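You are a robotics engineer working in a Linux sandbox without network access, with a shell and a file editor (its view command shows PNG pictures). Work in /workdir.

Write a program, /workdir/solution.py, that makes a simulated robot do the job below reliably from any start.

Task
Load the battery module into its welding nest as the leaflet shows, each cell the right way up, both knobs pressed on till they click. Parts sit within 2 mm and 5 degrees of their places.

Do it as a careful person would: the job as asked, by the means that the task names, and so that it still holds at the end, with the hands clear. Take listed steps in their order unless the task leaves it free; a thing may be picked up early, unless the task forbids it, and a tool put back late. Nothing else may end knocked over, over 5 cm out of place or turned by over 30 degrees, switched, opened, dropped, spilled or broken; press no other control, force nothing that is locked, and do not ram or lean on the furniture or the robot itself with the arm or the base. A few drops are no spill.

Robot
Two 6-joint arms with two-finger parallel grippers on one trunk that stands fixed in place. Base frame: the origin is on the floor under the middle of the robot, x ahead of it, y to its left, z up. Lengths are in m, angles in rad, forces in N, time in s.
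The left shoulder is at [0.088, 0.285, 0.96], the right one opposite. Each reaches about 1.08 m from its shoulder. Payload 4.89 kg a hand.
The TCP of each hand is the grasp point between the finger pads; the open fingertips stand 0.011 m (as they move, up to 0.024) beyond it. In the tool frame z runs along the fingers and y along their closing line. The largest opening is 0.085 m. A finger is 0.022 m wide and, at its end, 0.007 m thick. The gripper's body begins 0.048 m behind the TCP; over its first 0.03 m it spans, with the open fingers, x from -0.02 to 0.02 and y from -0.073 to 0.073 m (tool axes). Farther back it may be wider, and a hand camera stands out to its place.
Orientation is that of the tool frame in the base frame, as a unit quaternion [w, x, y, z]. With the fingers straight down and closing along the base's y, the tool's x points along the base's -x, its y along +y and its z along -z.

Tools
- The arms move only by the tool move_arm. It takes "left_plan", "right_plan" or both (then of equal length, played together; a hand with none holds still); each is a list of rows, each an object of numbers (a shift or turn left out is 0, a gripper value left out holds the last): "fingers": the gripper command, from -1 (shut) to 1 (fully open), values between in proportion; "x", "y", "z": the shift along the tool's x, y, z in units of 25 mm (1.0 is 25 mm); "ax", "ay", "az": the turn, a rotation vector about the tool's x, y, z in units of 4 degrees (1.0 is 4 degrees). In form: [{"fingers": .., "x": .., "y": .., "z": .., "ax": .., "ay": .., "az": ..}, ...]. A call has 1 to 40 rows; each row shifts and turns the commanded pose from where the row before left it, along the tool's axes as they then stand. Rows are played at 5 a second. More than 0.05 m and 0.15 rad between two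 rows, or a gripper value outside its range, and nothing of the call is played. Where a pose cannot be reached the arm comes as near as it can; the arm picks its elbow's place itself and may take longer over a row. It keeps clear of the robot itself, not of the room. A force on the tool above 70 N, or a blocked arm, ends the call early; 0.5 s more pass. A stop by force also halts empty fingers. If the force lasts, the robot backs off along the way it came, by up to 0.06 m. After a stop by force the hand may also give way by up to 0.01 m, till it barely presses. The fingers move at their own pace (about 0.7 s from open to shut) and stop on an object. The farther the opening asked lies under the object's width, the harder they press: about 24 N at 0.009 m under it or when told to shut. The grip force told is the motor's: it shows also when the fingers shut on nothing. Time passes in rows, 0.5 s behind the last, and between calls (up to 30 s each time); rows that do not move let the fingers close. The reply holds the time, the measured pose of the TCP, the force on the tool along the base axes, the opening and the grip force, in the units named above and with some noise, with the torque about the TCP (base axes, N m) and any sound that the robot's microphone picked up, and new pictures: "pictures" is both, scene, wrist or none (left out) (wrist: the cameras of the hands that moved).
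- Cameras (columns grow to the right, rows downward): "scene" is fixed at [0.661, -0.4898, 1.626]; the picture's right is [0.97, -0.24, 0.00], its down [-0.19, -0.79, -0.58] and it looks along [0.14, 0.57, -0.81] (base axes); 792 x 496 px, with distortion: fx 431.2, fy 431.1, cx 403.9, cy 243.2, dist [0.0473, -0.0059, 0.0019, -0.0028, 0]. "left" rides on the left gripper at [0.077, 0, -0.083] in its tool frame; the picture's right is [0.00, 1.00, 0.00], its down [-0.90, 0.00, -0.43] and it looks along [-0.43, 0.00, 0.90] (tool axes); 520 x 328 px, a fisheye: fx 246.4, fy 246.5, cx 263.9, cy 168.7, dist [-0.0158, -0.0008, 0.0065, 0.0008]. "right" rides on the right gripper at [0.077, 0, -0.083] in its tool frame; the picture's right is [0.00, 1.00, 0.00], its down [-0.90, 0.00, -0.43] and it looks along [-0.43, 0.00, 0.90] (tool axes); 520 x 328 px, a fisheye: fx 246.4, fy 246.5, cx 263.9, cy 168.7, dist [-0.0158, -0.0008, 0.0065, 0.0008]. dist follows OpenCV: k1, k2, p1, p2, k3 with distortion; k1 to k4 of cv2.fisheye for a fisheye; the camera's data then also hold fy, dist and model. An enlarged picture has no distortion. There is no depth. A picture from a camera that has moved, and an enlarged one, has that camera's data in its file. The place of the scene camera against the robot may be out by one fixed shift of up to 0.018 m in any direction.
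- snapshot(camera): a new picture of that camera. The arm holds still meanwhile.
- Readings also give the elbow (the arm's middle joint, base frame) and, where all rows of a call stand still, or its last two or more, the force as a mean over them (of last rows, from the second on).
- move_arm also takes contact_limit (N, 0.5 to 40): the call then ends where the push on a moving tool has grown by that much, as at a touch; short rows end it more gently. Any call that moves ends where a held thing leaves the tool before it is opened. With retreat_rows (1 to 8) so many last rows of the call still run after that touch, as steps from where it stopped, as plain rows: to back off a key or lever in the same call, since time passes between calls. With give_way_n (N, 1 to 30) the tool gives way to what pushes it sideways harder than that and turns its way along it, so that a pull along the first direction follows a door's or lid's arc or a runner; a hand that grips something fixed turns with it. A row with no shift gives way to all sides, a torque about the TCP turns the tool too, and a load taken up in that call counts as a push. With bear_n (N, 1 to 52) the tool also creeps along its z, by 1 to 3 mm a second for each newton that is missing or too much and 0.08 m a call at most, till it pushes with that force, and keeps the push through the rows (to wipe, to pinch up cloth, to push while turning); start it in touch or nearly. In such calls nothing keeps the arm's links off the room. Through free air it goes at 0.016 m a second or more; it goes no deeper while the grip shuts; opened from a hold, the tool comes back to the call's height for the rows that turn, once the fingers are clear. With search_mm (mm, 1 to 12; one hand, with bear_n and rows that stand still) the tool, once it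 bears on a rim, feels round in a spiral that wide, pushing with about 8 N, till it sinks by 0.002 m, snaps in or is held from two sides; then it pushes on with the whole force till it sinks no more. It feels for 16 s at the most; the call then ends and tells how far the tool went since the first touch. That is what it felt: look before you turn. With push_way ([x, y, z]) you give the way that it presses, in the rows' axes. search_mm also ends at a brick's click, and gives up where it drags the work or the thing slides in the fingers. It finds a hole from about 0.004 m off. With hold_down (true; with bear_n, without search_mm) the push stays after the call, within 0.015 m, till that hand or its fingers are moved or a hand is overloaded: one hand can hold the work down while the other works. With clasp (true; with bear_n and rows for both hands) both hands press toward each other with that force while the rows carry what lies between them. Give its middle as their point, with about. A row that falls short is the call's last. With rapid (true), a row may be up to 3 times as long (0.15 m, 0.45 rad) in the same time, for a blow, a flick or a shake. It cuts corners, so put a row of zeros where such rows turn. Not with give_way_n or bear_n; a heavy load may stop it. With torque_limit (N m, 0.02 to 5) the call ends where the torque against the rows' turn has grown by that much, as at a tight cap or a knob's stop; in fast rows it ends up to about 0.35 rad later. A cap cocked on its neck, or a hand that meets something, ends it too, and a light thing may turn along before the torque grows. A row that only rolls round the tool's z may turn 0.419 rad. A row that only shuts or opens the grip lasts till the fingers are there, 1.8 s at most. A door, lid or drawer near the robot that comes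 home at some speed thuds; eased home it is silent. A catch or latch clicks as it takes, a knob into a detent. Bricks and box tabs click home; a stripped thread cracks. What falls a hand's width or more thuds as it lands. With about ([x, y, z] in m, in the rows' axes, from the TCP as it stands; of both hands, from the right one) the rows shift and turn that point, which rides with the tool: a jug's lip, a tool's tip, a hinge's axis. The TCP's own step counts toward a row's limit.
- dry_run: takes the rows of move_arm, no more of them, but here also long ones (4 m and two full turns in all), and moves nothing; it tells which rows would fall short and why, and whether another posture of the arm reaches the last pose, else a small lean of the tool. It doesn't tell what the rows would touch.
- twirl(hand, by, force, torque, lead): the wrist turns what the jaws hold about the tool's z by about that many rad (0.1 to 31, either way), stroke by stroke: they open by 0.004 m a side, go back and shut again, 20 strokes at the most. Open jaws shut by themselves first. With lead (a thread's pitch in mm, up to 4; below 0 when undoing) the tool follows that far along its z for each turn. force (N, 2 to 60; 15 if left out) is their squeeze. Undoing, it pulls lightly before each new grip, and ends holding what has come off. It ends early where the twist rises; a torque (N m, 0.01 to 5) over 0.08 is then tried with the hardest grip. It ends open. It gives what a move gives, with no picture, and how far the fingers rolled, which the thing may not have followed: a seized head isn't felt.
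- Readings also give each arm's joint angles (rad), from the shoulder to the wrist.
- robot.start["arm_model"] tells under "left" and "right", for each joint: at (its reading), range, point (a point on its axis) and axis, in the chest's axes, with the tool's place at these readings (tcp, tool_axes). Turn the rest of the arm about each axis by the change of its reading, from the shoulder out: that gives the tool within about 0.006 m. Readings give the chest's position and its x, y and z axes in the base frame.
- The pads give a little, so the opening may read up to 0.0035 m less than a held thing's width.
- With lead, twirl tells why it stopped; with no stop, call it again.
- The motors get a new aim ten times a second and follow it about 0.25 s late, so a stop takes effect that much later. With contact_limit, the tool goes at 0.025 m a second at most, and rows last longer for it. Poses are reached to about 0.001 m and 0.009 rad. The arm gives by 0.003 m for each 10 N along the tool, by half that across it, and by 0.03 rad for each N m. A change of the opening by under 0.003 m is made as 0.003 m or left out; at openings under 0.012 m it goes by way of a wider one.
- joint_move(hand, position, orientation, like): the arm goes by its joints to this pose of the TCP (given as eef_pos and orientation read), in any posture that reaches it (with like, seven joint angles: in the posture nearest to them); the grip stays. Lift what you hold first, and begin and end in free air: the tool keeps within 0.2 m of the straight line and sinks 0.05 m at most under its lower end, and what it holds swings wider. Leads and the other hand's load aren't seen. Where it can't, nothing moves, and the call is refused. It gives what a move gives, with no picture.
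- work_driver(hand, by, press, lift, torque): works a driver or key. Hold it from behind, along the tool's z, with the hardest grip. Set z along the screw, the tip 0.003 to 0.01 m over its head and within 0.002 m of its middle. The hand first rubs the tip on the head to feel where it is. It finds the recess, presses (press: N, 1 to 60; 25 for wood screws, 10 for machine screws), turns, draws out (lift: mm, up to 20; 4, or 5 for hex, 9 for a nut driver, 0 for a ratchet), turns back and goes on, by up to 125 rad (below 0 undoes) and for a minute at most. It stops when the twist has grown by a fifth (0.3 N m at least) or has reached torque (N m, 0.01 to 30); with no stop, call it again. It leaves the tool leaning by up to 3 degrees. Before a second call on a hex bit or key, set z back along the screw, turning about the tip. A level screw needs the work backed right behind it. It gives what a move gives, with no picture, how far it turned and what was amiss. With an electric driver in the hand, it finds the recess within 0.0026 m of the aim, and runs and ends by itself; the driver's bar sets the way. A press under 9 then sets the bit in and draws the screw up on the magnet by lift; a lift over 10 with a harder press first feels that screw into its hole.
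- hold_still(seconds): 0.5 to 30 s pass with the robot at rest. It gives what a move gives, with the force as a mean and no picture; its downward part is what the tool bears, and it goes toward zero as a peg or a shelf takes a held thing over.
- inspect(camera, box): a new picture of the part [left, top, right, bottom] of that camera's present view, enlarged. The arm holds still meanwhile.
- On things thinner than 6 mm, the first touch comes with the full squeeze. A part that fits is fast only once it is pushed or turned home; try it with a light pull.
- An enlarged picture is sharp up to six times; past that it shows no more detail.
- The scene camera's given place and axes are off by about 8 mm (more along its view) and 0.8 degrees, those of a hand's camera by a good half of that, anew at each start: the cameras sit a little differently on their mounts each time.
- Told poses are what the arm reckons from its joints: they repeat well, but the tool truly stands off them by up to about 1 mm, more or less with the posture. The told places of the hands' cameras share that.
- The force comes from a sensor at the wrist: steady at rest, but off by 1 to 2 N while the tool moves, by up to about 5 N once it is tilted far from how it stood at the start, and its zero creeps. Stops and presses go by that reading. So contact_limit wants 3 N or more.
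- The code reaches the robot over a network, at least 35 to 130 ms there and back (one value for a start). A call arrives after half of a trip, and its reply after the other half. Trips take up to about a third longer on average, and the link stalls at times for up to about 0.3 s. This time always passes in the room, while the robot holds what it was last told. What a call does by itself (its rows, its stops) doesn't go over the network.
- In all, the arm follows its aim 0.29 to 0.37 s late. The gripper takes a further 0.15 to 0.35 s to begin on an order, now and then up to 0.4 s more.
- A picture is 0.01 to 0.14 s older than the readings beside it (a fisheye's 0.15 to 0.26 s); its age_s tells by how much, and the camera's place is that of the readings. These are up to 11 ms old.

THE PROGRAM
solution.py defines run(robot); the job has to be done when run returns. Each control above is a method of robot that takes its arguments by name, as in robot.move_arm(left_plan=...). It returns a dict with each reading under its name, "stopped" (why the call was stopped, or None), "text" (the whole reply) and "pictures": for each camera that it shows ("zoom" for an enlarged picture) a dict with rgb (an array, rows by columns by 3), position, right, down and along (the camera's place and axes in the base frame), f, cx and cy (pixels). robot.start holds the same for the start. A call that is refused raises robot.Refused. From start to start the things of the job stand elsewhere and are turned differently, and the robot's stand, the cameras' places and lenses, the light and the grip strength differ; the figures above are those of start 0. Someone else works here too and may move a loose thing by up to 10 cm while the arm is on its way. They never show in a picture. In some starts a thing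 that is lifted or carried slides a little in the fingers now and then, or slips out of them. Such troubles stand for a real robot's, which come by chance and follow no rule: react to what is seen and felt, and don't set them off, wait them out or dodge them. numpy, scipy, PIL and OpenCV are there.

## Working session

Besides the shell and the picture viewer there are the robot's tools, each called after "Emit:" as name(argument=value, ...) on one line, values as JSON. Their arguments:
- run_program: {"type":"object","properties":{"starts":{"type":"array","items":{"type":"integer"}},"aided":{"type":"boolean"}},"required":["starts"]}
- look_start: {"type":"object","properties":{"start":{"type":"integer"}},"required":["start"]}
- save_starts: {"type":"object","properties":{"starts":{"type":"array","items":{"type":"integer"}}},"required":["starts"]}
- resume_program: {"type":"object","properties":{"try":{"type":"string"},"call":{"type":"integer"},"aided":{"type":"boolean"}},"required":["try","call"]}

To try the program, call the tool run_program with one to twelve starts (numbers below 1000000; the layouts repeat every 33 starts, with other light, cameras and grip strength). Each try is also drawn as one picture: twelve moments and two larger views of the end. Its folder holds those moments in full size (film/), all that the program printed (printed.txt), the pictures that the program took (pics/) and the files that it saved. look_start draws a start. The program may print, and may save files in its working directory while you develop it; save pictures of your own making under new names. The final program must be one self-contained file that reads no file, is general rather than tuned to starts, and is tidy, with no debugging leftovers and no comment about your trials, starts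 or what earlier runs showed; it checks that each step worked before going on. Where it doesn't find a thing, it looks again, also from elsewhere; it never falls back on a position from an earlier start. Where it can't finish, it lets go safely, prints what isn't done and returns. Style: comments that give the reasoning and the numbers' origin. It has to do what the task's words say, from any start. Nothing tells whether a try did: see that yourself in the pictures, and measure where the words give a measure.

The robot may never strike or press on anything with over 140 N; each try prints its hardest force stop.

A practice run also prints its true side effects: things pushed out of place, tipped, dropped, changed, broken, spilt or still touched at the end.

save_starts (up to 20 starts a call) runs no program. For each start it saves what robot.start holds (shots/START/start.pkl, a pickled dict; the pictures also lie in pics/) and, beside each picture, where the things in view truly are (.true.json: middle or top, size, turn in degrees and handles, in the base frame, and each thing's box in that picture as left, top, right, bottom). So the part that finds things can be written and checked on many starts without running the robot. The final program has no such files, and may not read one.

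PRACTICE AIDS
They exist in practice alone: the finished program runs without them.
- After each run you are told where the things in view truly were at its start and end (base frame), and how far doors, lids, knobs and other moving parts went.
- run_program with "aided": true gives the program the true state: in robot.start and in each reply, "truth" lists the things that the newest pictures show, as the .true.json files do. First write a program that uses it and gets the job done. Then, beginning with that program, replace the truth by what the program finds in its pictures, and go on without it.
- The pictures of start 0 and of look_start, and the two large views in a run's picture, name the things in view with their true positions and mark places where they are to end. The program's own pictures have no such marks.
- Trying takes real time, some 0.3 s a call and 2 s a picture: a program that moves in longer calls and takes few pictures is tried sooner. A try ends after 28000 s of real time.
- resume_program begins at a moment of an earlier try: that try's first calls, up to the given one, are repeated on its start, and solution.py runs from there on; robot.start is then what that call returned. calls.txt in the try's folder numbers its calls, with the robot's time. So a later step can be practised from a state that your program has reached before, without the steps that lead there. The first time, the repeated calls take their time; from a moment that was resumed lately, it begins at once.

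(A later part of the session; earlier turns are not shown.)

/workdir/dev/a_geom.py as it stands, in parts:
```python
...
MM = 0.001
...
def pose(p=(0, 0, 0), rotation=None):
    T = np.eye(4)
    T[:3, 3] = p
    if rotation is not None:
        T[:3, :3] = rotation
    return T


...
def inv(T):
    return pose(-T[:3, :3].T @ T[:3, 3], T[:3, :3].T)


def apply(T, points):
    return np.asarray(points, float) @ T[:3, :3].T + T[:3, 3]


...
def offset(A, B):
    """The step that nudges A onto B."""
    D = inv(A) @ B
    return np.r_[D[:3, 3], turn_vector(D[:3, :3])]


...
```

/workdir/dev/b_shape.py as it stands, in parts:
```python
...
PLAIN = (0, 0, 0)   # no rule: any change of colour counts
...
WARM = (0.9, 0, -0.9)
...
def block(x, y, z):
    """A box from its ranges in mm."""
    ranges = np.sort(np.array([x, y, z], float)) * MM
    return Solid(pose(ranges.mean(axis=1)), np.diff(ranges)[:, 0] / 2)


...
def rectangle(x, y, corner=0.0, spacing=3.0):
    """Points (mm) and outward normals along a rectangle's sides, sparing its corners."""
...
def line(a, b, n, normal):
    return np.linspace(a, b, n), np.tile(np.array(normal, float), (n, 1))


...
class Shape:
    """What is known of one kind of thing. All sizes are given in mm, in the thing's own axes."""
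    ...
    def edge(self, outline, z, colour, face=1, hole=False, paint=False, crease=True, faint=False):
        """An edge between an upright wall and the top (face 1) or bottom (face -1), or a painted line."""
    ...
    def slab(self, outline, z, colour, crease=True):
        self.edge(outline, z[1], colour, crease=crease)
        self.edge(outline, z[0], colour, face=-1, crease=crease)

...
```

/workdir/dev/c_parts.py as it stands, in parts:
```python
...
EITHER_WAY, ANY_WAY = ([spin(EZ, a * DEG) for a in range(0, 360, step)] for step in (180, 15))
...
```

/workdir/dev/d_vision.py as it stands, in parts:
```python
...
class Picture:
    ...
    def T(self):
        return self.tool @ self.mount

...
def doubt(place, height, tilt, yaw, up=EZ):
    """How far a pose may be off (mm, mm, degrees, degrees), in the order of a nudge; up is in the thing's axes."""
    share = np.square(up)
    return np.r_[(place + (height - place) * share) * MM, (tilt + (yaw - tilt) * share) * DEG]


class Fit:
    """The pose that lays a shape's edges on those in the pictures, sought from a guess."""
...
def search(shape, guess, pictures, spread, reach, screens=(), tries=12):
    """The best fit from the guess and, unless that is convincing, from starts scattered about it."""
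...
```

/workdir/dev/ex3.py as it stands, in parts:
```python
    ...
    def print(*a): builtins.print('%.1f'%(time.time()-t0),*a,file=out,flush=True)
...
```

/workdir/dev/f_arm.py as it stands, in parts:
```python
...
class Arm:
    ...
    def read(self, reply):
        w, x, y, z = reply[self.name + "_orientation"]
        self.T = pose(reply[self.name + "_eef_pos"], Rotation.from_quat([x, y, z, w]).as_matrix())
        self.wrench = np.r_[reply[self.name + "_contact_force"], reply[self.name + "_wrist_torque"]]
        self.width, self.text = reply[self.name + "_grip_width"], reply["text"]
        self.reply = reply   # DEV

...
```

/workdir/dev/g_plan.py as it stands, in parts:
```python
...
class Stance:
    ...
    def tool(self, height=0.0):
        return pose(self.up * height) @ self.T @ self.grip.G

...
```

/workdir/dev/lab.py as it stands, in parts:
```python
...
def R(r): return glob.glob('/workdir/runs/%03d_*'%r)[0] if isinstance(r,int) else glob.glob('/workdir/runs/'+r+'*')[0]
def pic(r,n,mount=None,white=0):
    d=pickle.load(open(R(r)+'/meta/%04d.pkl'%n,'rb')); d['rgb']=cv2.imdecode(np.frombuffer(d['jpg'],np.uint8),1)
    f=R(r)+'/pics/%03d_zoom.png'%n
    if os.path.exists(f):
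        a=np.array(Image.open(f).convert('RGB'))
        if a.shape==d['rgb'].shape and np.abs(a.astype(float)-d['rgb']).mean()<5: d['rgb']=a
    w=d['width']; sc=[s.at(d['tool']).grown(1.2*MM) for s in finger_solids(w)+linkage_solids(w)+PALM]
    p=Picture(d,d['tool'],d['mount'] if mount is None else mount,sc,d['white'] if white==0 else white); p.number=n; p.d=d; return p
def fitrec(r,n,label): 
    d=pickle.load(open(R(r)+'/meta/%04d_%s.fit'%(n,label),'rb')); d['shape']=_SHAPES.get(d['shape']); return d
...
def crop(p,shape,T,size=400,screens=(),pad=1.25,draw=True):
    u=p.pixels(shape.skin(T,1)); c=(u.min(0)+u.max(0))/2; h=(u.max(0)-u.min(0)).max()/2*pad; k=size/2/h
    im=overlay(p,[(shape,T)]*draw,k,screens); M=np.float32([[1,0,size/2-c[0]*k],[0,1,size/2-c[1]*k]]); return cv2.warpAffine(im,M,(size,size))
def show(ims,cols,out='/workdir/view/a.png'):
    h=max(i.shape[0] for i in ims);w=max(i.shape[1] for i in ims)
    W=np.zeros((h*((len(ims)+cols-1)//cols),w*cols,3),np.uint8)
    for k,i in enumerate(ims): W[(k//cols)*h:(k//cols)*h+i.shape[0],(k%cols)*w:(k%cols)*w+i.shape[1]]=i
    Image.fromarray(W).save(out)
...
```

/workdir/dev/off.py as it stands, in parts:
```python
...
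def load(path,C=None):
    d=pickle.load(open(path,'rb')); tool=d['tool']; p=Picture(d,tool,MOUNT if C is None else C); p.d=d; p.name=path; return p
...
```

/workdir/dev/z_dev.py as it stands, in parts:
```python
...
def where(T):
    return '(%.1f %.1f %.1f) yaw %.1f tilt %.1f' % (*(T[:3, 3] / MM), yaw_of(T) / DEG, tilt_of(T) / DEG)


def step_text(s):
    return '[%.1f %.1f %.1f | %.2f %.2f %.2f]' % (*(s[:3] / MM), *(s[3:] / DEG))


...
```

View /workdir/view/a.png

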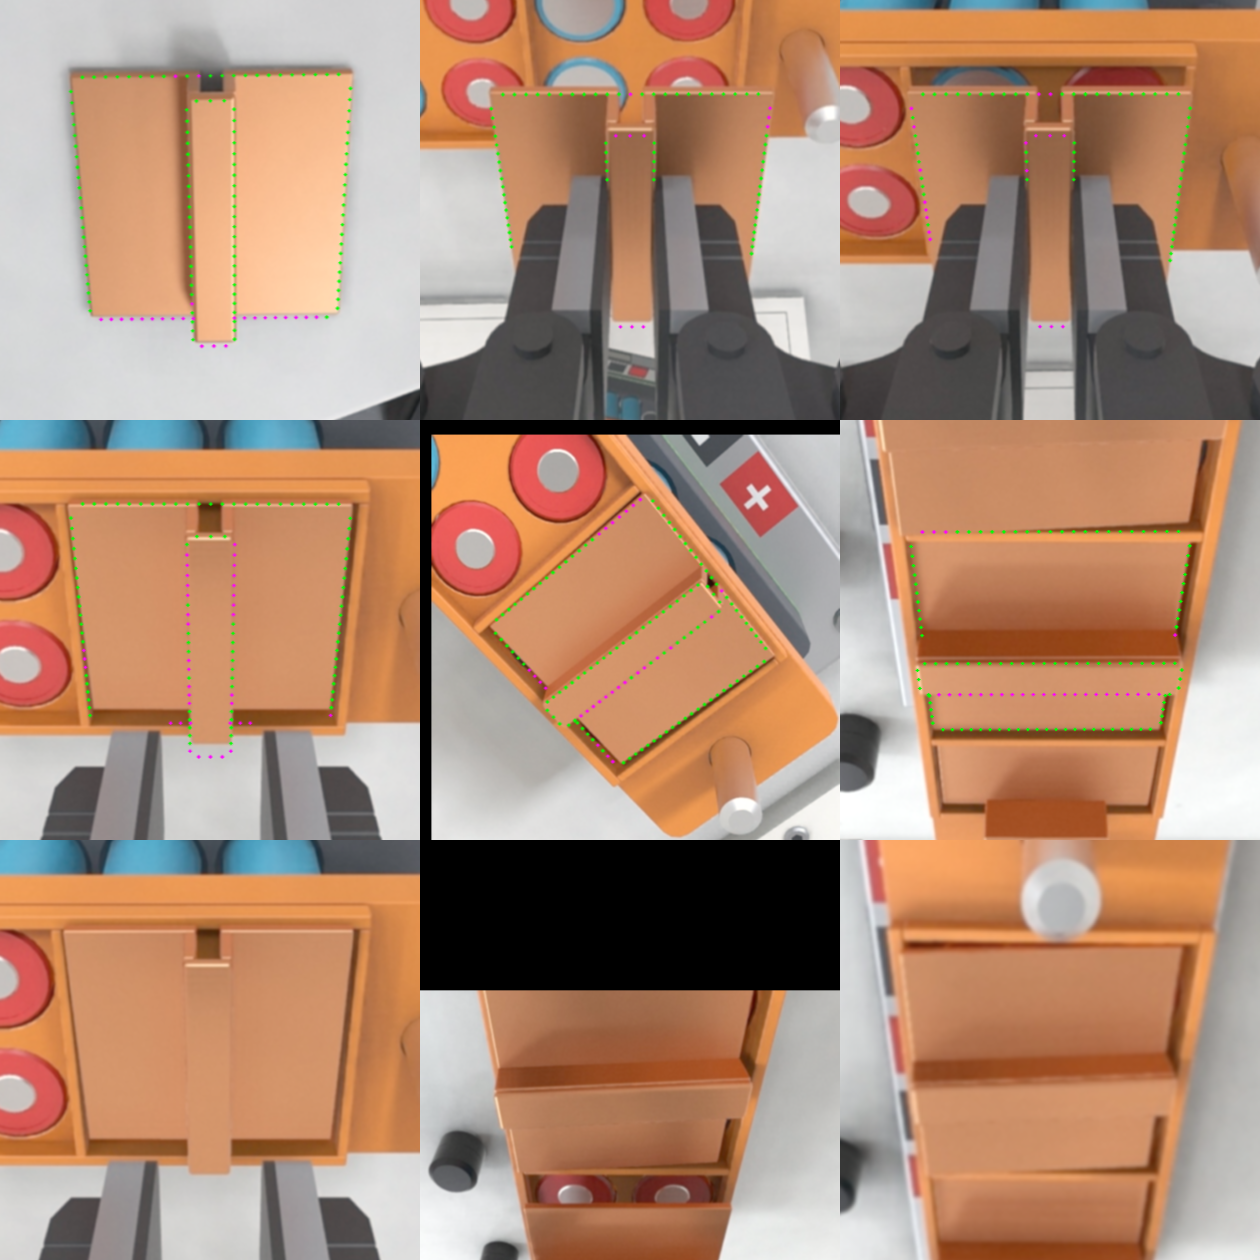

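```bash
cd /workdir && python3 - <<'EOF'
import json,glob
seen={}
for f in sorted(glob.glob('shots/*/pics/*scene*.true.json'))[:33]:
    d=json.load(open(f)); 
    for t in (d if isinstance(d,list) else d.get('things',d)):
        seen.setdefault(t['name'] if 'name' in t else str(t)[:20],t)
for k,t in seen.items(): print({a:b for a,b in t.items() if a!='box'})
EOF
cat > /tmp/v1.py <<'EOF'
exec(open('/workdir/dev/lab.py').read())
ims=[]
for r,n,l in ((17,362,'sight'),(17,382,'sight'),(17,367,'load'),(17,387,'load')):
    f=fitrec(r,n,l); p=pic(r,n); p.image=p.d['rgb'].astype(np.float32)/p.white; ims.append(crop(p,f['shape'],f['T'],640,pad=1.15,draw=False))
show(ims,2)
EOF
OPENBLAS_NUM_THREADS=1 python3 /tmp/v1.py; grep "terminal" runs/016_start29/log.txt | cut -c1-200
```

```text
{'name': 'insulating plate', 'centre': [0.71, -0.228, 0.752], 'size': [0.184, 0.056, 0.004], 'yaw': -91.0, 'tilt': 0, 'foot_top_z': [0.75, 0.754]}
{'name': 'lower cell frame', 'centre': [1.026, -0.219, 0.774], 'size': [0.184, 0.056, 0.058], 'yaw': -22.0, 'tilt': 5, 'foot_top_z': [0.74, 0.809]}
{'name': 'upper cell frame', 'centre': [0.854, -0.193, 0.758], 'size': [0.184, 0.056, 0.016], 'yaw': -91.0, 'tilt': 0, 'foot_top_z': [0.75, 0.766]}
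{'name': 'battery cell', 'centre': [0.828, 0.439, 0.775], 'size': [0.021, 0.021, 0.07], 'yaw': -90.0, 'tilt': 0, 'foot_top_z': [0.74, 0.81]}
{'name': 'bridge bus bar', 'centre': [0.927, 0.07, 0.746], 'size': [0.048, 0.048, 0.012], 'yaw': -117.0, 'tilt': 0, 'foot_top_z': [0.74, 0.752]}
{'name': 'terminal bus bar', 'centre': [0.63, 0.145, 0.746], 'size': [0.022, 0.048, 0.013], 'yaw': -124.0, 'tilt': 0, 'foot_top_z': [0.74, 0.753]}
{'name': 'welding mask', 'centre': [0.73, 0.224, 0.75], 'size': [0.184, 0.056, 0.02], 'yaw': 64.0, 'tilt': 0, 'foot_top_z': [0.74, 0.76]}
  54 c28 t39 found terminal bus bar (910.2 -37.4 740.0) yaw 15.9 tilt 0.0 score 0.87 merit 0.80 sure 0.52
  89 c41 t72 fetch terminal bus bar (910.2 -37.4 740.0) yaw 15.9 tilt 0.0 right G(1 -0 30) pitch -20 heading -164 open 36 gap 0.0 cost 1.14+0.21
  93 c43 t79 fit sight terminal bus bar score 0.62 merit 0.58 n 53 moved [-0.3 0.4 0.1 | 0.01 0.00 -1.42] err [0.4 0.2 0.7 | 0.30 0.30 0.66] (909.7 -37.1 740.1) yaw 14.5 tilt 0.0 pics [43]
 106 c48 t92 fit load terminal bus bar score 0.86 merit 0.69 n 37 moved [0.5 -0.0 -0.8 | 0.08 6.08 -0.07] err [1.6 0.4 1.0 | 0.50 1.78 0.55] (716.6 -120.3 827.8) yaw -0.1 tilt 6.2 pics [48]
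 116 c52 t101 fit sight terminal bus bar score 1.00 merit 0.93 n 53 moved [-1.0 0.6 0.1 | 0.00 -0.02 -0.04] err [0.4 0.3 0.6 | 0.30 0.30 0.69] (715.0 -119.6 740.1) yaw -0.2 tilt 0.0 pics [52]
 915 c311 t672 === checkpoint terminal bus bar
 915 c311 t672 fetch terminal bus bar (715.0 -119.6 740.1) yaw -0.2 tilt 0.0 right G(7 -0 28) pitch -0 heading 180 open 36 gap 0.0 cost 0.50+0.37
 924 c314 t681 fit sight terminal bus bar score 0.83 merit 0.77 n 53 moved [0.9 -0.0 0.1 | 0.00 0.01 0.04] err [0.2 0.2 0.7 | 0.30 0.30 0.55] (715.9 -119.6 740.2) yaw -0.2 tilt 0.0 pics [314]
 932 c317 t690 put terminal bus bar right G(7 -0 28) pitch -0 heading 90 open 36 gap 0.0 cost 0.50+1.40
 937 c319 t693 fit load terminal bus bar score 0.97 merit 0.75 n 33 moved [0.5 0.1 0.6 | -0.00 0.65 0.02] err [0.6 0.2 0.8 | 0.57 4.46 0.49] (835.4 -92.0 879.0) yaw -90.1 tilt 0.9 pics [319]
 941 c321 t696 fit load terminal bus bar score 0.91 merit 0.71 n 34 moved [-1.3 0.3 1.4 | 0.01 -0.58 0.01] err [0.7 0.3 0.9 | 0.57 4.69 0.48] (836.1 -91.3 844.1) yaw -90.0 tilt 0.8 pics [321]
 941 c321 t696 MISHAP terminal bus bar the terminal bus bar has slid too far in the fingers
 947 c323 t699 fit load terminal bus bar score 1.00 merit 0.78 n 34 moved [-0.0 -0.1 -1.3 | 0.00 0.32 -0.00] err [0.8 0.3 1.0 | 0.56 4.56 0.47] (715.3 -39.6 827.0) yaw -90.5 tilt 0.4 pics [323]
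 958 c327 t707 fit sight terminal bus bar score 0.98 merit 0.91 n 53 moved [1.2 0.5 0.0 | -0.00 -0.02 0.07] err [0.2 0.2 0.6 | 0.30 0.30 0.49] (716.5 -41.4 740.0) yaw -90.1 tilt 0.0 pics [327]
 988 c344 t732 found terminal bus bar (716.2 -40.7 740.0) yaw -90.1 tilt 0.0 score 0.85 merit 0.79 sure 0.34
 989 c344 t732 === checkpoint terminal bus bar
 990 c344 t732 fetch terminal bus bar (716.5 -41.4 740.0) yaw -90.1 tilt 0.0 right G(7 0 28) pitch 0 heading -90 open 36 gap 0.0 cost 0.50+0.42
1001 c347 t743 fit sight terminal bus bar score 1.00 merit 1.00 n 66 moved [-0.4 0.1 0.2 | 0.01 -0.02 0.05] err [0.3 0.2 0.6 | 0.30 0.29 0.50] (716.6 -41.0 740.2) yaw -90.1 tilt 0.0 pics [347]
1011 c350 t752 put terminal bus bar right G(7 0 28) pitch 0 heading -90 open 36 gap 0.0 cost 0.50+1.21
1015 c352 t754 fit load terminal bus bar score 1.00 merit 0.71 n 26 moved [0.1 -0.0 0.6 | 0.01 -0.87 0.01] err [1.2 0.5 1.6 | 0.57 0.73 0.54] (835.4 -92.4 878.6) yaw -89.8 tilt 0.3 pics [352]
1019 c354 t757 fit load terminal bus bar score 1.00 merit 0.70 n 24 moved [-0.3 0.0 -0.4 | -0.02 1.19 -0.03] err [1.3 0.5 1.7 | 0.57 0.88 0.54] (836.0 -91.4 841.9) yaw -90.3 tilt 0.8 pics [354]
1038 c360 t767 fit seated terminal bus bar score 1.00 merit 0.87 n 43 moved [0.0 -0.3 0.5 | -0.01 0.25 -0.26] err [0.5 0.2 0.9 | 1.01 0.64 0.67] (835.1 -92.1 830.2) yaw -90.5 tilt 0.2 pics [360]
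```

View /workdir/view/a.png

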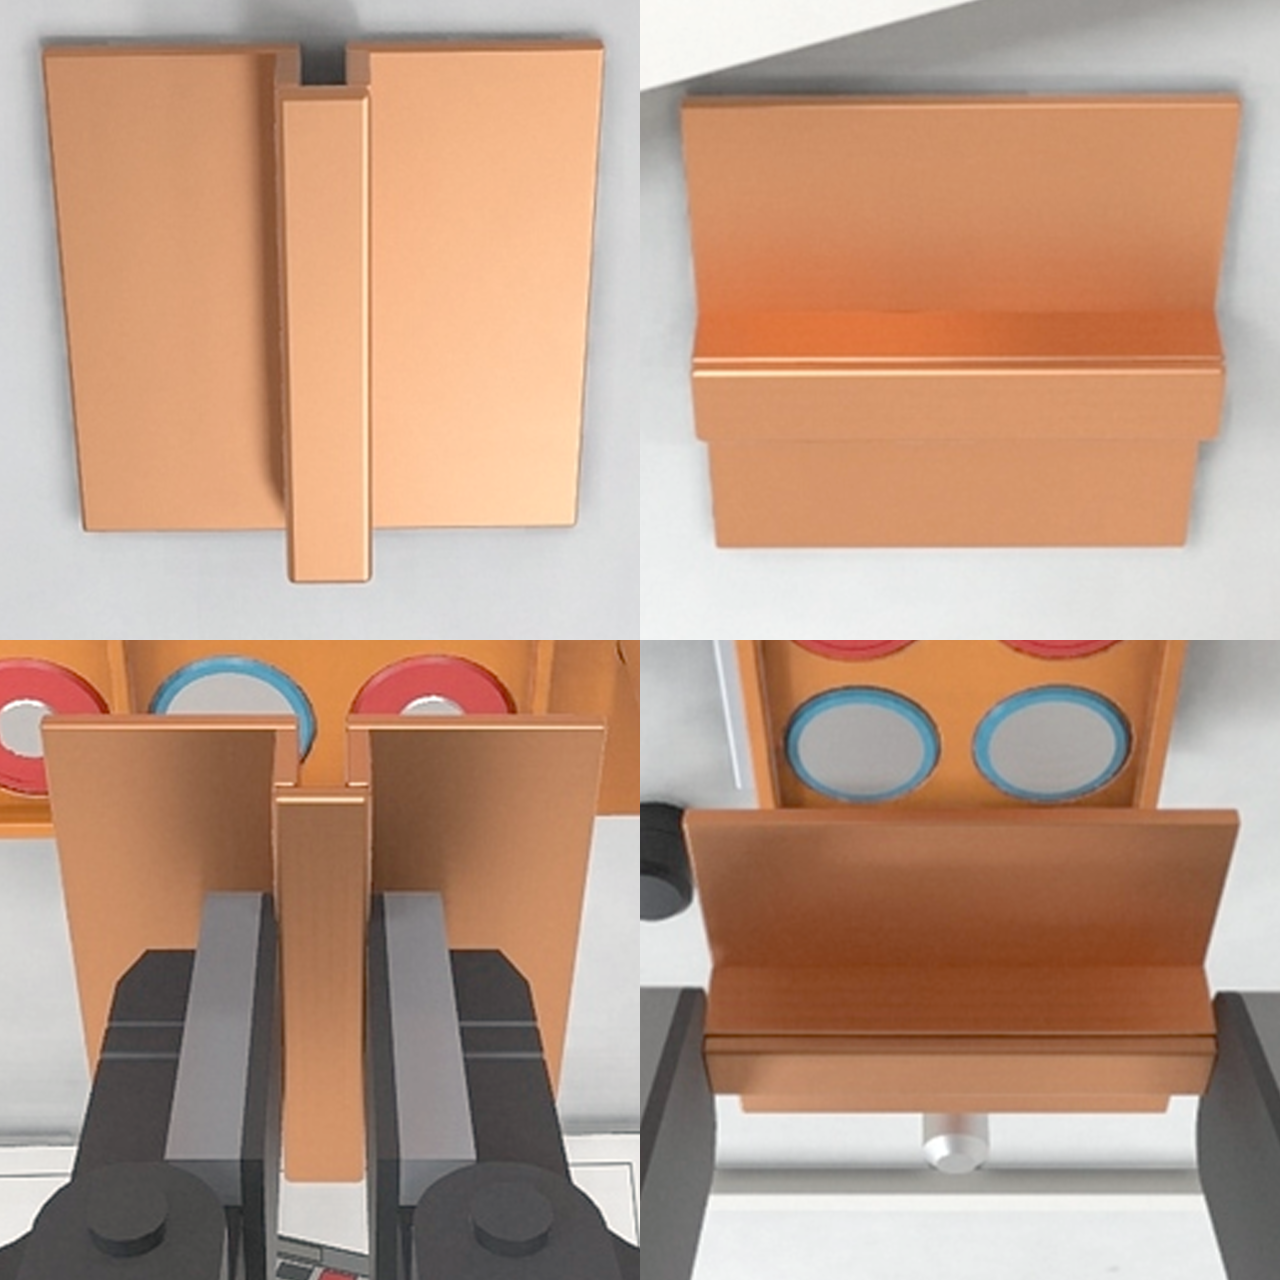

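```bash
cd /workdir && cat > /tmp/v2.py <<'EOF'
exec(open('/workdir/dev/lab.py').read())
ims=[]
for r,n,l in ((16,314,'sight'),(16,347,'sight'),(16,319,'load'),(16,354,'load')):
    f=fitrec(r,n,l); p=pic(r,n); p.image=p.d['rgb'].astype(np.float32)/p.white; ims.append(crop(p,f['shape'],f['T'],500,pad=1.15,draw=False))
show(ims,2)
EOF
OPENBLAS_NUM_THREADS=1 python3 /tmp/v2.py; grep " c31[56] \| c34[89] \| c36[34] \| c4[45] " runs/016_start29/log.txt | cut -c1-150;  grep " c38[34] " runs/017_start29/log.txt | cut -c1-150; grep "fit load bridge" runs/016_start29/log.txt | cut -c1-100
```

```text
  97 c44 t84    r 22r {'contact_limit': 4} (911.0 -37.2 770.7) err [-0.5 -0.4 -0.8 | 0.31 0.18 -0.07] F [0.1, 0.2, -0.4] M [-0.01, 0.0, -0.01] w 36.5 
  99 c45 t86    r 1r  (911.0 -37.2 770.7) err [0.0 0.0 0.0 | 0.00 0.00 0.00] F [0.1, 0.2, -0.2] M [-0.02, 0.01, -0.01] w 28.0 25.7  
 928 c315 t686    r 22r {'contact_limit': 4} (722.7 -120.0 768.3) err [0.2 -0.4 0.3 | 0.01 0.00 0.04] F [-0.4, 0.0, 0.3] M [0.01, -0.08, 0.01] w 36.0 
 929 c316 t687    r 1r  (722.7 -120.1 768.3) err [-0.0 -0.1 0.0 | 0.00 0.00 0.00] F [-0.3, -0.2, 0.3] M [0.03, -0.06, 0.0] w 28.0 26.1  
1006 c348 t748    r 22r {'contact_limit': 4} (716.5 -48.3 769.7) err [0.3 0.1 -1.2 | -0.09 -0.28 -0.15] F [-0.3, -0.1, 0.3] M [0.02, -0.05, 0.01] w 36
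1008 c349 t750    r 1r  (716.5 -48.3 769.8) err [-0.0 0.0 -0.1 | 0.00 0.00 0.00] F [-0.5, 0.2, 0.6] M [-0.01, -0.05, 0.02] w 28.0 25.9  
1046 c363 t775    r 22r {'contact_limit': 4} (646.2 45.4 768.7) err [0.5 0.3 0.3 | -0.00 0.20 -0.29] F [-0.7, -0.1, 0.2] M [0.02, -0.1, 0.02] w 16.8 0
1047 c364 t777    r 1r  (646.2 45.4 768.8) err [-0.0 -0.0 -0.1 | 0.00 0.00 0.00] F [-0.4, 0.0, 0.0] M [0.01, -0.05, 0.01] w 8.0 25.6  
 969 c383 t817    l 24r {'contact_limit': 4} (938.2 152.6 769.1) err [-0.6 0.0 -0.1 | -0.06 -0.03 -0.08] F [0.2, 0.0, 0.1] M [-0.03, 0.04, -0.04] w 56
 970 c384 t819    l 1r  (938.2 152.6 769.4) err [-0.1 0.0 -0.3 | 0.00 0.00 0.00] F [0.0, 0.1, 0.1] M [-0.06, 0.03, -0.05] w 48.3 25.5  
1060 c367 t785 fit load bridge bus bar score 0.98 merit 0.71 n 61 moved [0.1 -0.8 1.9 | 0.63 -0.06 -
1065 c369 t788 fit load bridge bus bar score 0.92 merit 0.67 n 61 moved [-0.0 0.7 0.5 | 0.84 -0.03 0
1088 c375 t798 fit load bridge bus bar score 0.95 merit 0.69 n 60 moved [-0.1 -0.3 0.1 | -0.74 -0.01
1114 c381 t807 fit load bridge bus bar score 0.92 merit 0.66 n 60 moved [-0.1 0.2 0.5 | -0.42 -0.03 
1136 c387 t817 fit load bridge bus bar score 0.90 merit 0.72 n 59 moved [-0.5 -0.4 -0.6 | -0.43 0.14
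1166 c394 t827 fit load bridge bus bar score 0.95 merit 0.71 n 61 moved [1.0 1.4 -0.1 | 0.86 -0.12 -
1192 c400 t836 fit load bridge bus bar score 0.95 merit 0.69 n 61 moved [-0.3 -0.6 0.4 | 1.96 0.07 0
1221 c406 t845 fit load bridge bus bar score 0.89 merit 0.65 n 62 moved [-0.3 0.2 0.2 | 0.67 -0.02 0
```

View /workdir/view/a.png

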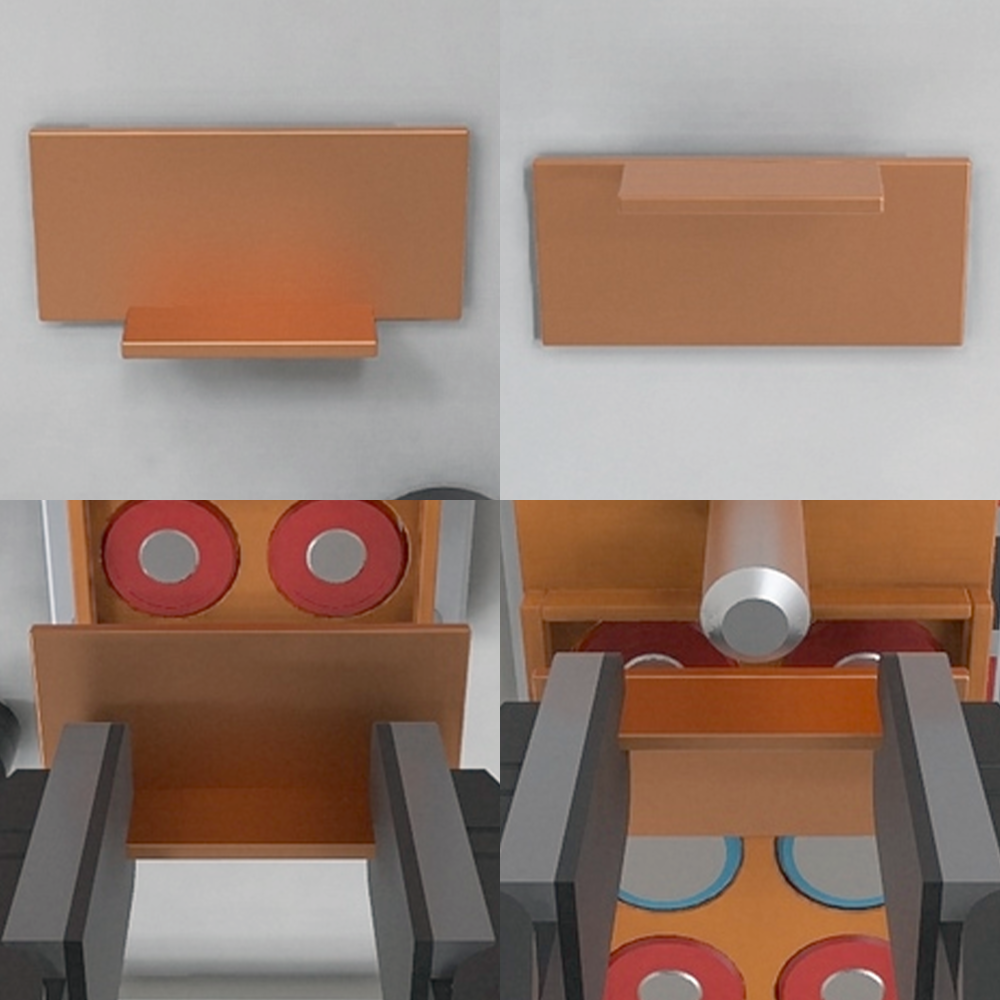

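```bash
cd /workdir && cat > /tmp/t1.py <<'EOF'
exec(open('/workdir/dev/lab.py').read())
def bridge(col,crease,z=(0.1,1.9),r=24.0):
    s = Shape("bridge bus bar")
    s.solids = [block((-24, 24), (-24, 24), (0, 2)), block((-4, 4), (-24, 24), (0, 12))]
    s.turns = EITHER_WAY
    for side in(-1,1):
        s.slab(line((24*side,-23),(24*side,23),24,(side,0)),z,col,crease)
        for e in (-1,1): s.slab(line((5*side,24*e),(23*side,24*e),10,(0,e)),z,col,crease)
    s.edge(rectangle((-3.9, 3.9), (-24, 24), 0.5, 2), 11.9, PLAIN, faint=True)
    return s
def terminal(col,crease,z=(0.1,1.9)):
    s = Shape("terminal bus bar")
    s.solids = [block((-11, 11), (-24, 24), (0, 2)), block((9, 11), (-14, 14), (0, 13))]
    s.slab(rectangle((-11, 11), (-24, 24), 1, 2), z, col, crease)
    s.edge(rectangle((9.1, 10.9), (-14, 14), 0.2, 2), 12.9, PLAIN, faint=True)
    return s
def logpose(r,c):
    # pose of the tool after the call c: nominal orientation from load guess
    L=[l for l in open(R(r)+'/log.txt') if ' c%d '%c in l and ' 1r ' in l][0]
    return np.array([float(v) for v in re.search(r'\(([-\d. ]+)\)',L).group(1).split()])*MM
cases=[(17,362,364,[367,369],bridge),(17,382,384,[387,389],bridge),(16,362,364,[367,369,375,381],bridge),(16,314,316,[319,321,323],terminal),(16,347,349,[352,354],terminal)]
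for name,col,crease in (('WARM c',WARM,True),('PLAIN c',PLAIN,True),('PLAIN',PLAIN,False)):
  print('==',name)
  for r,ns,ng,nl,mk in cases:
    f=fitrec(r,ns,'sight'); p=pic(r,ns); s=mk(WARM,True)
    ref=search(s,f['guess'],[p],doubt(4,.3,.3,4),5.5*MM); s=mk(col,crease)
    a=search(s,f['guess'],[p],doubt(4,.7,.3,4),5.5*MM)
    print(r,ns,'sight %.2f'%a.score,where(a.T),'vs ref',step_text(offset(ref.T,a.T)))
    l0=fitrec(r,nl[0],'load'); G0=inv(l0['guess'])@pic(r,nl[0]).tool   # nominal grip
    P=min((ref.T@t for t in s.turns),key=lambda P:np.linalg.norm(offset(P@G0,p.tool)[3:]))
    d=apply(inv(P@G0),logpose(r,ng)); d[1]=0; G=G0@pose(d)
    for n in nl:
        q=pic(r,n); g=q.tool@inv(G); sp=doubt(3,.5,.6,5,G[:3,1])
        b=search(s,g,[q],sp,4*MM,(),20); c=Fit(s,g,[q],np.minimum(sp,doubt(3,.2,.7,5,g[2,:3])),2*MM)
        print('    ',n,'loose %.2f'%b.score,step_text(offset(g,b.T)),'pinned %.2f'%c.score,step_text(offset(g,c.T)))
EOF
OPENBLAS_NUM_THREADS=1 python3 /tmp/t1.py
```

```text
== WARM c
17 362 sight 1.00 (643.5 47.0 739.9) yaw 65.1 tilt 0.1 vs ref [0.0 0.0 -0.0 | 0.00 -0.00 0.00]
     367 loose 0.68 [0.1 0.8 1.5 | 1.18 -0.06 -0.07] pinned 0.43 [-0.2 -0.6 0.0 | 0.05 0.00 -0.10]
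     369 loose 0.43 [0.0 0.8 1.4 | 1.08 0.01 0.06] pinned 0.34 [-0.1 -0.6 0.0 | 0.03 -0.07 -0.02]
17 382 sight 1.00 (942.6 151.2 740.4) yaw 164.1 tilt 0.1 vs ref [0.2 -0.1 0.3 | -0.01 -0.02 0.03]
     387 loose 0.85 [0.4 -0.2 0.8 | 0.02 -0.51 0.05] pinned 0.76 [-0.6 -0.0 0.0 | -0.02 -0.02 0.04]
     389 loose 0.68 [1.7 0.2 1.9 | -0.02 -0.02 -0.03] pinned 0.65 [-0.3 -0.3 0.0 | -0.03 0.06 -0.06]
16 362 sight 0.97 (643.7 47.2 740.1) yaw 65.0 tilt 0.1 vs ref [-0.0 -0.0 0.1 | -0.01 0.01 0.00]
     367 loose 0.71 [0.1 0.5 1.2 | 0.72 -0.06 -0.10] pinned 0.47 [0.3 -0.6 0.0 | 0.01 -0.05 -0.07]
     369 loose 0.49 [-0.0 0.7 1.3 | 0.91 0.02 -0.01] pinned 0.42 [-0.1 -0.6 0.0 | 0.02 -0.03 -0.02]
     375 loose 0.46 [-0.0 0.6 1.2 | 1.25 0.03 -0.00] pinned 0.36 [-0.1 -0.4 0.0 | -0.03 -0.07 -0.07]
     381 loose 0.47 [0.0 0.5 1.1 | 1.31 -0.03 -0.01] pinned 0.47 [0.2 -0.5 0.0 | 0.05 0.01 -0.04]
16 314 sight 1.00 (715.0 -119.8 740.2) yaw -0.0 tilt 0.0 vs ref [-0.0 -0.0 0.1 | -0.00 -0.00 0.02]
     319 loose 0.66 [-1.0 0.0 1.8 | 0.01 -1.23 -0.02] pinned 0.36 [0.3 -0.0 0.0 | -0.02 -0.01 0.04]
     321 loose 0.59 [-5.1 0.0 -2.4 | -0.03 -1.25 0.08] pinned 0.41 [-0.3 -0.0 0.0 | -0.02 -0.03 0.03]
     323 loose 1.00 [-0.8 0.1 1.4 | 0.02 0.05 -0.03] pinned 0.85 [-0.0 -0.1 0.0 | 0.02 0.01 -0.03]
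16 347 sight 0.92 (716.3 -41.1 740.1) yaw -90.1 tilt 0.0 vs ref [0.0 0.0 0.1 | 0.00 -0.00 0.01]
     352 loose 0.62 [-0.2 0.0 0.6 | 0.03 -0.03 0.05] pinned 0.62 [-0.6 -0.0 0.0 | 0.03 -0.02 0.04]
     354 loose 0.92 [-0.1 -0.0 1.0 | 0.00 0.74 0.00] pinned 0.92 [-0.6 0.0 0.0 | -0.01 0.06 -0.01]
== PLAIN c
17 362 sight 0.88 (643.5 47.1 740.2) yaw 65.0 tilt 0.0 vs ref [0.1 0.0 0.2 | 0.01 -0.06 -0.07]
     367 loose 0.90 [0.1 0.9 1.6 | 1.26 -0.06 -0.13] pinned 0.48 [-0.2 -0.6 0.0 | 0.06 0.01 -0.11]
     369 loose 0.85 [0.2 1.1 1.7 | 1.32 -0.00 0.03] pinned 0.66 [0.4 -0.6 0.0 | 0.04 -0.13 -0.03]
17 382 sight 1.00 (942.6 151.2 740.5) yaw 164.0 tilt 0.1 vs ref [0.3 -0.1 0.4 | -0.00 -0.00 -0.05]
     387 loose 0.92 [0.7 -0.1 1.0 | 0.02 -0.50 0.05] pinned 0.82 [-0.6 -0.1 0.0 | -0.03 0.07 0.03]
     389 loose 1.00 [1.7 0.1 1.7 | -0.04 -0.60 0.02] pinned 1.00 [-0.5 -0.3 0.0 | -0.02 0.31 -0.03]
16 362 sight 0.84 (643.8 47.3 740.2) yaw 65.1 tilt 0.0 vs ref [0.0 -0.1 0.2 | -0.03 -0.05 0.03]
     367 loose 0.86 [0.1 0.6 1.3 | 0.82 -0.06 -0.14] pinned 0.48 [0.3 -0.6 0.0 | 0.02 -0.08 -0.05]
     369 loose 0.93 [0.1 1.3 1.8 | 1.23 0.01 -0.01] pinned 0.52 [-0.1 -0.6 0.0 | 0.02 -0.02 -0.05]
     375 loose 0.93 [0.0 1.1 1.7 | 1.45 0.03 -0.01] pinned 0.69 [0.3 -0.3 0.0 | -0.05 -0.10 -0.02]
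     381 loose 0.86 [0.1 0.6 1.7 | 0.57 -0.05 -0.05] pinned 0.66 [0.4 -0.7 0.0 | 0.14 -0.12 -0.04]
16 314 sight 0.51 (715.2 -119.7 740.1) yaw -0.2 tilt 0.0 vs ref [0.1 0.1 0.0 | 0.00 -0.02 -0.17]
     319 loose 0.97 [0.2 0.1 0.3 | -0.00 -0.17 0.02] pinned 0.85 [0.4 0.1 0.0 | -0.01 -0.02 0.04]
     321 loose 0.97 [-4.0 0.0 -0.8 | -0.01 -0.76 0.02] pinned 0.94 [-0.2 0.1 0.0 | 0.03 -0.04 -0.05]
     323 loose 1.00 [-0.5 0.1 1.0 | 0.03 -0.24 -0.04] pinned 0.94 [-0.0 -0.1 0.0 | 0.02 0.01 -0.04]
16 347 sight 0.92 (716.5 -41.1 740.2) yaw -90.2 tilt 0.0 vs ref [0.0 0.2 0.2 | 0.01 0.00 -0.09]
     352 loose 1.00 [-0.4 -0.0 0.6 | 0.03 0.57 0.05] pinned 1.00 [-0.8 -0.0 0.0 | 0.01 0.12 0.02]
     354 loose 0.81 [0.1 -0.0 0.6 | 0.00 4.88 0.00] pinned 0.96 [-0.6 0.0 0.0 | -0.00 0.12 -0.01]
== PLAIN
17 362 sight 0.78 (642.9 47.4 740.2) yaw 65.1 tilt 0.0 vs ref [0.1 0.7 0.3 | 0.03 -0.06 -0.05]
     367 loose 1.00 [0.1 -0.5 1.7 | 1.04 -0.05 -0.12] pinned 0.59 [-0.2 -0.3 0.0 | -0.05 0.06 -0.07]
     369 loose 0.88 [0.1 -0.5 1.8 | 0.70 -0.06 -0.08] pinned 0.69 [0.4 -0.2 0.0 | -0.04 -0.14 -0.05]
17 382 sight 1.00 (942.6 151.2 740.4) yaw 163.9 tilt 0.1 vs ref [0.2 -0.1 0.3 | 0.00 -0.01 -0.18]
     387 loose 0.92 [0.7 -0.1 1.0 | -0.01 -0.51 0.02] pinned 0.82 [-0.6 -0.1 0.0 | -0.04 0.10 0.02]
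     389 loose 0.94 [0.1 0.1 1.3 | 0.01 -1.84 0.07] pinned 1.00 [-0.5 -0.3 0.0 | -0.01 0.24 -0.01]
16 362 sight 0.91 (643.1 47.5 740.1) yaw 65.0 tilt 0.0 vs ref [0.0 0.6 0.1 | -0.04 -0.01 -0.06]
     367 loose 1.00 [0.1 -0.6 1.3 | 1.25 -0.03 -0.09] pinned 0.67 [0.3 -0.2 0.0 | -0.00 -0.03 -0.01]
     369 loose 0.97 [0.0 0.0 1.5 | 2.76 -0.01 -0.08] pinned 0.64 [0.3 -0.2 0.0 | -0.01 -0.04 -0.06]
     375 loose 0.93 [0.0 1.2 1.7 | 1.27 0.01 -0.04] pinned 0.68 [0.3 -0.3 0.0 | -0.07 -0.08 -0.00]
     381 loose 0.93 [0.1 -0.7 1.7 | 0.43 -0.04 -0.05] pinned 0.67 [0.4 -0.4 0.0 | -0.03 -0.09 -0.01]
16 314 sight 0.79 (715.7 -120.0 740.1) yaw 0.1 tilt 0.0 vs ref [0.6 -0.3 -0.0 | -0.02 -0.03 0.18]
     319 loose 0.88 [0.6 0.0 -0.2 | -0.01 0.11 0.03] pinned 0.82 [0.4 0.1 -0.0 | -0.01 0.01 0.03]
     321 loose 0.94 [0.8 0.1 -0.6 | -0.03 0.54 0.06] pinned 0.94 [0.4 0.1 -0.0 | -0.01 -0.00 0.02]
     323 loose 1.00 [-0.5 0.1 1.1 | 0.01 -0.85 -0.00] pinned 0.94 [-0.0 -0.0 0.0 | 0.00 0.01 -0.00]
16 347 sight 0.92 (716.5 -41.1 740.2) yaw -90.1 tilt 0.0 vs ref [0.1 0.2 0.2 | 0.01 0.00 -0.06]
     352 loose 1.00 [-0.4 0.0 0.6 | 0.03 0.54 0.04] pinned 1.00 [-0.8 0.0 0.0 | 0.01 0.11 0.02]
     354 loose 0.81 [-0.0 -0.0 0.5 | -0.00 4.91 -0.01] pinned 1.00 [-0.7 0.0 0.0 | -0.00 0.12 -0.00]
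```

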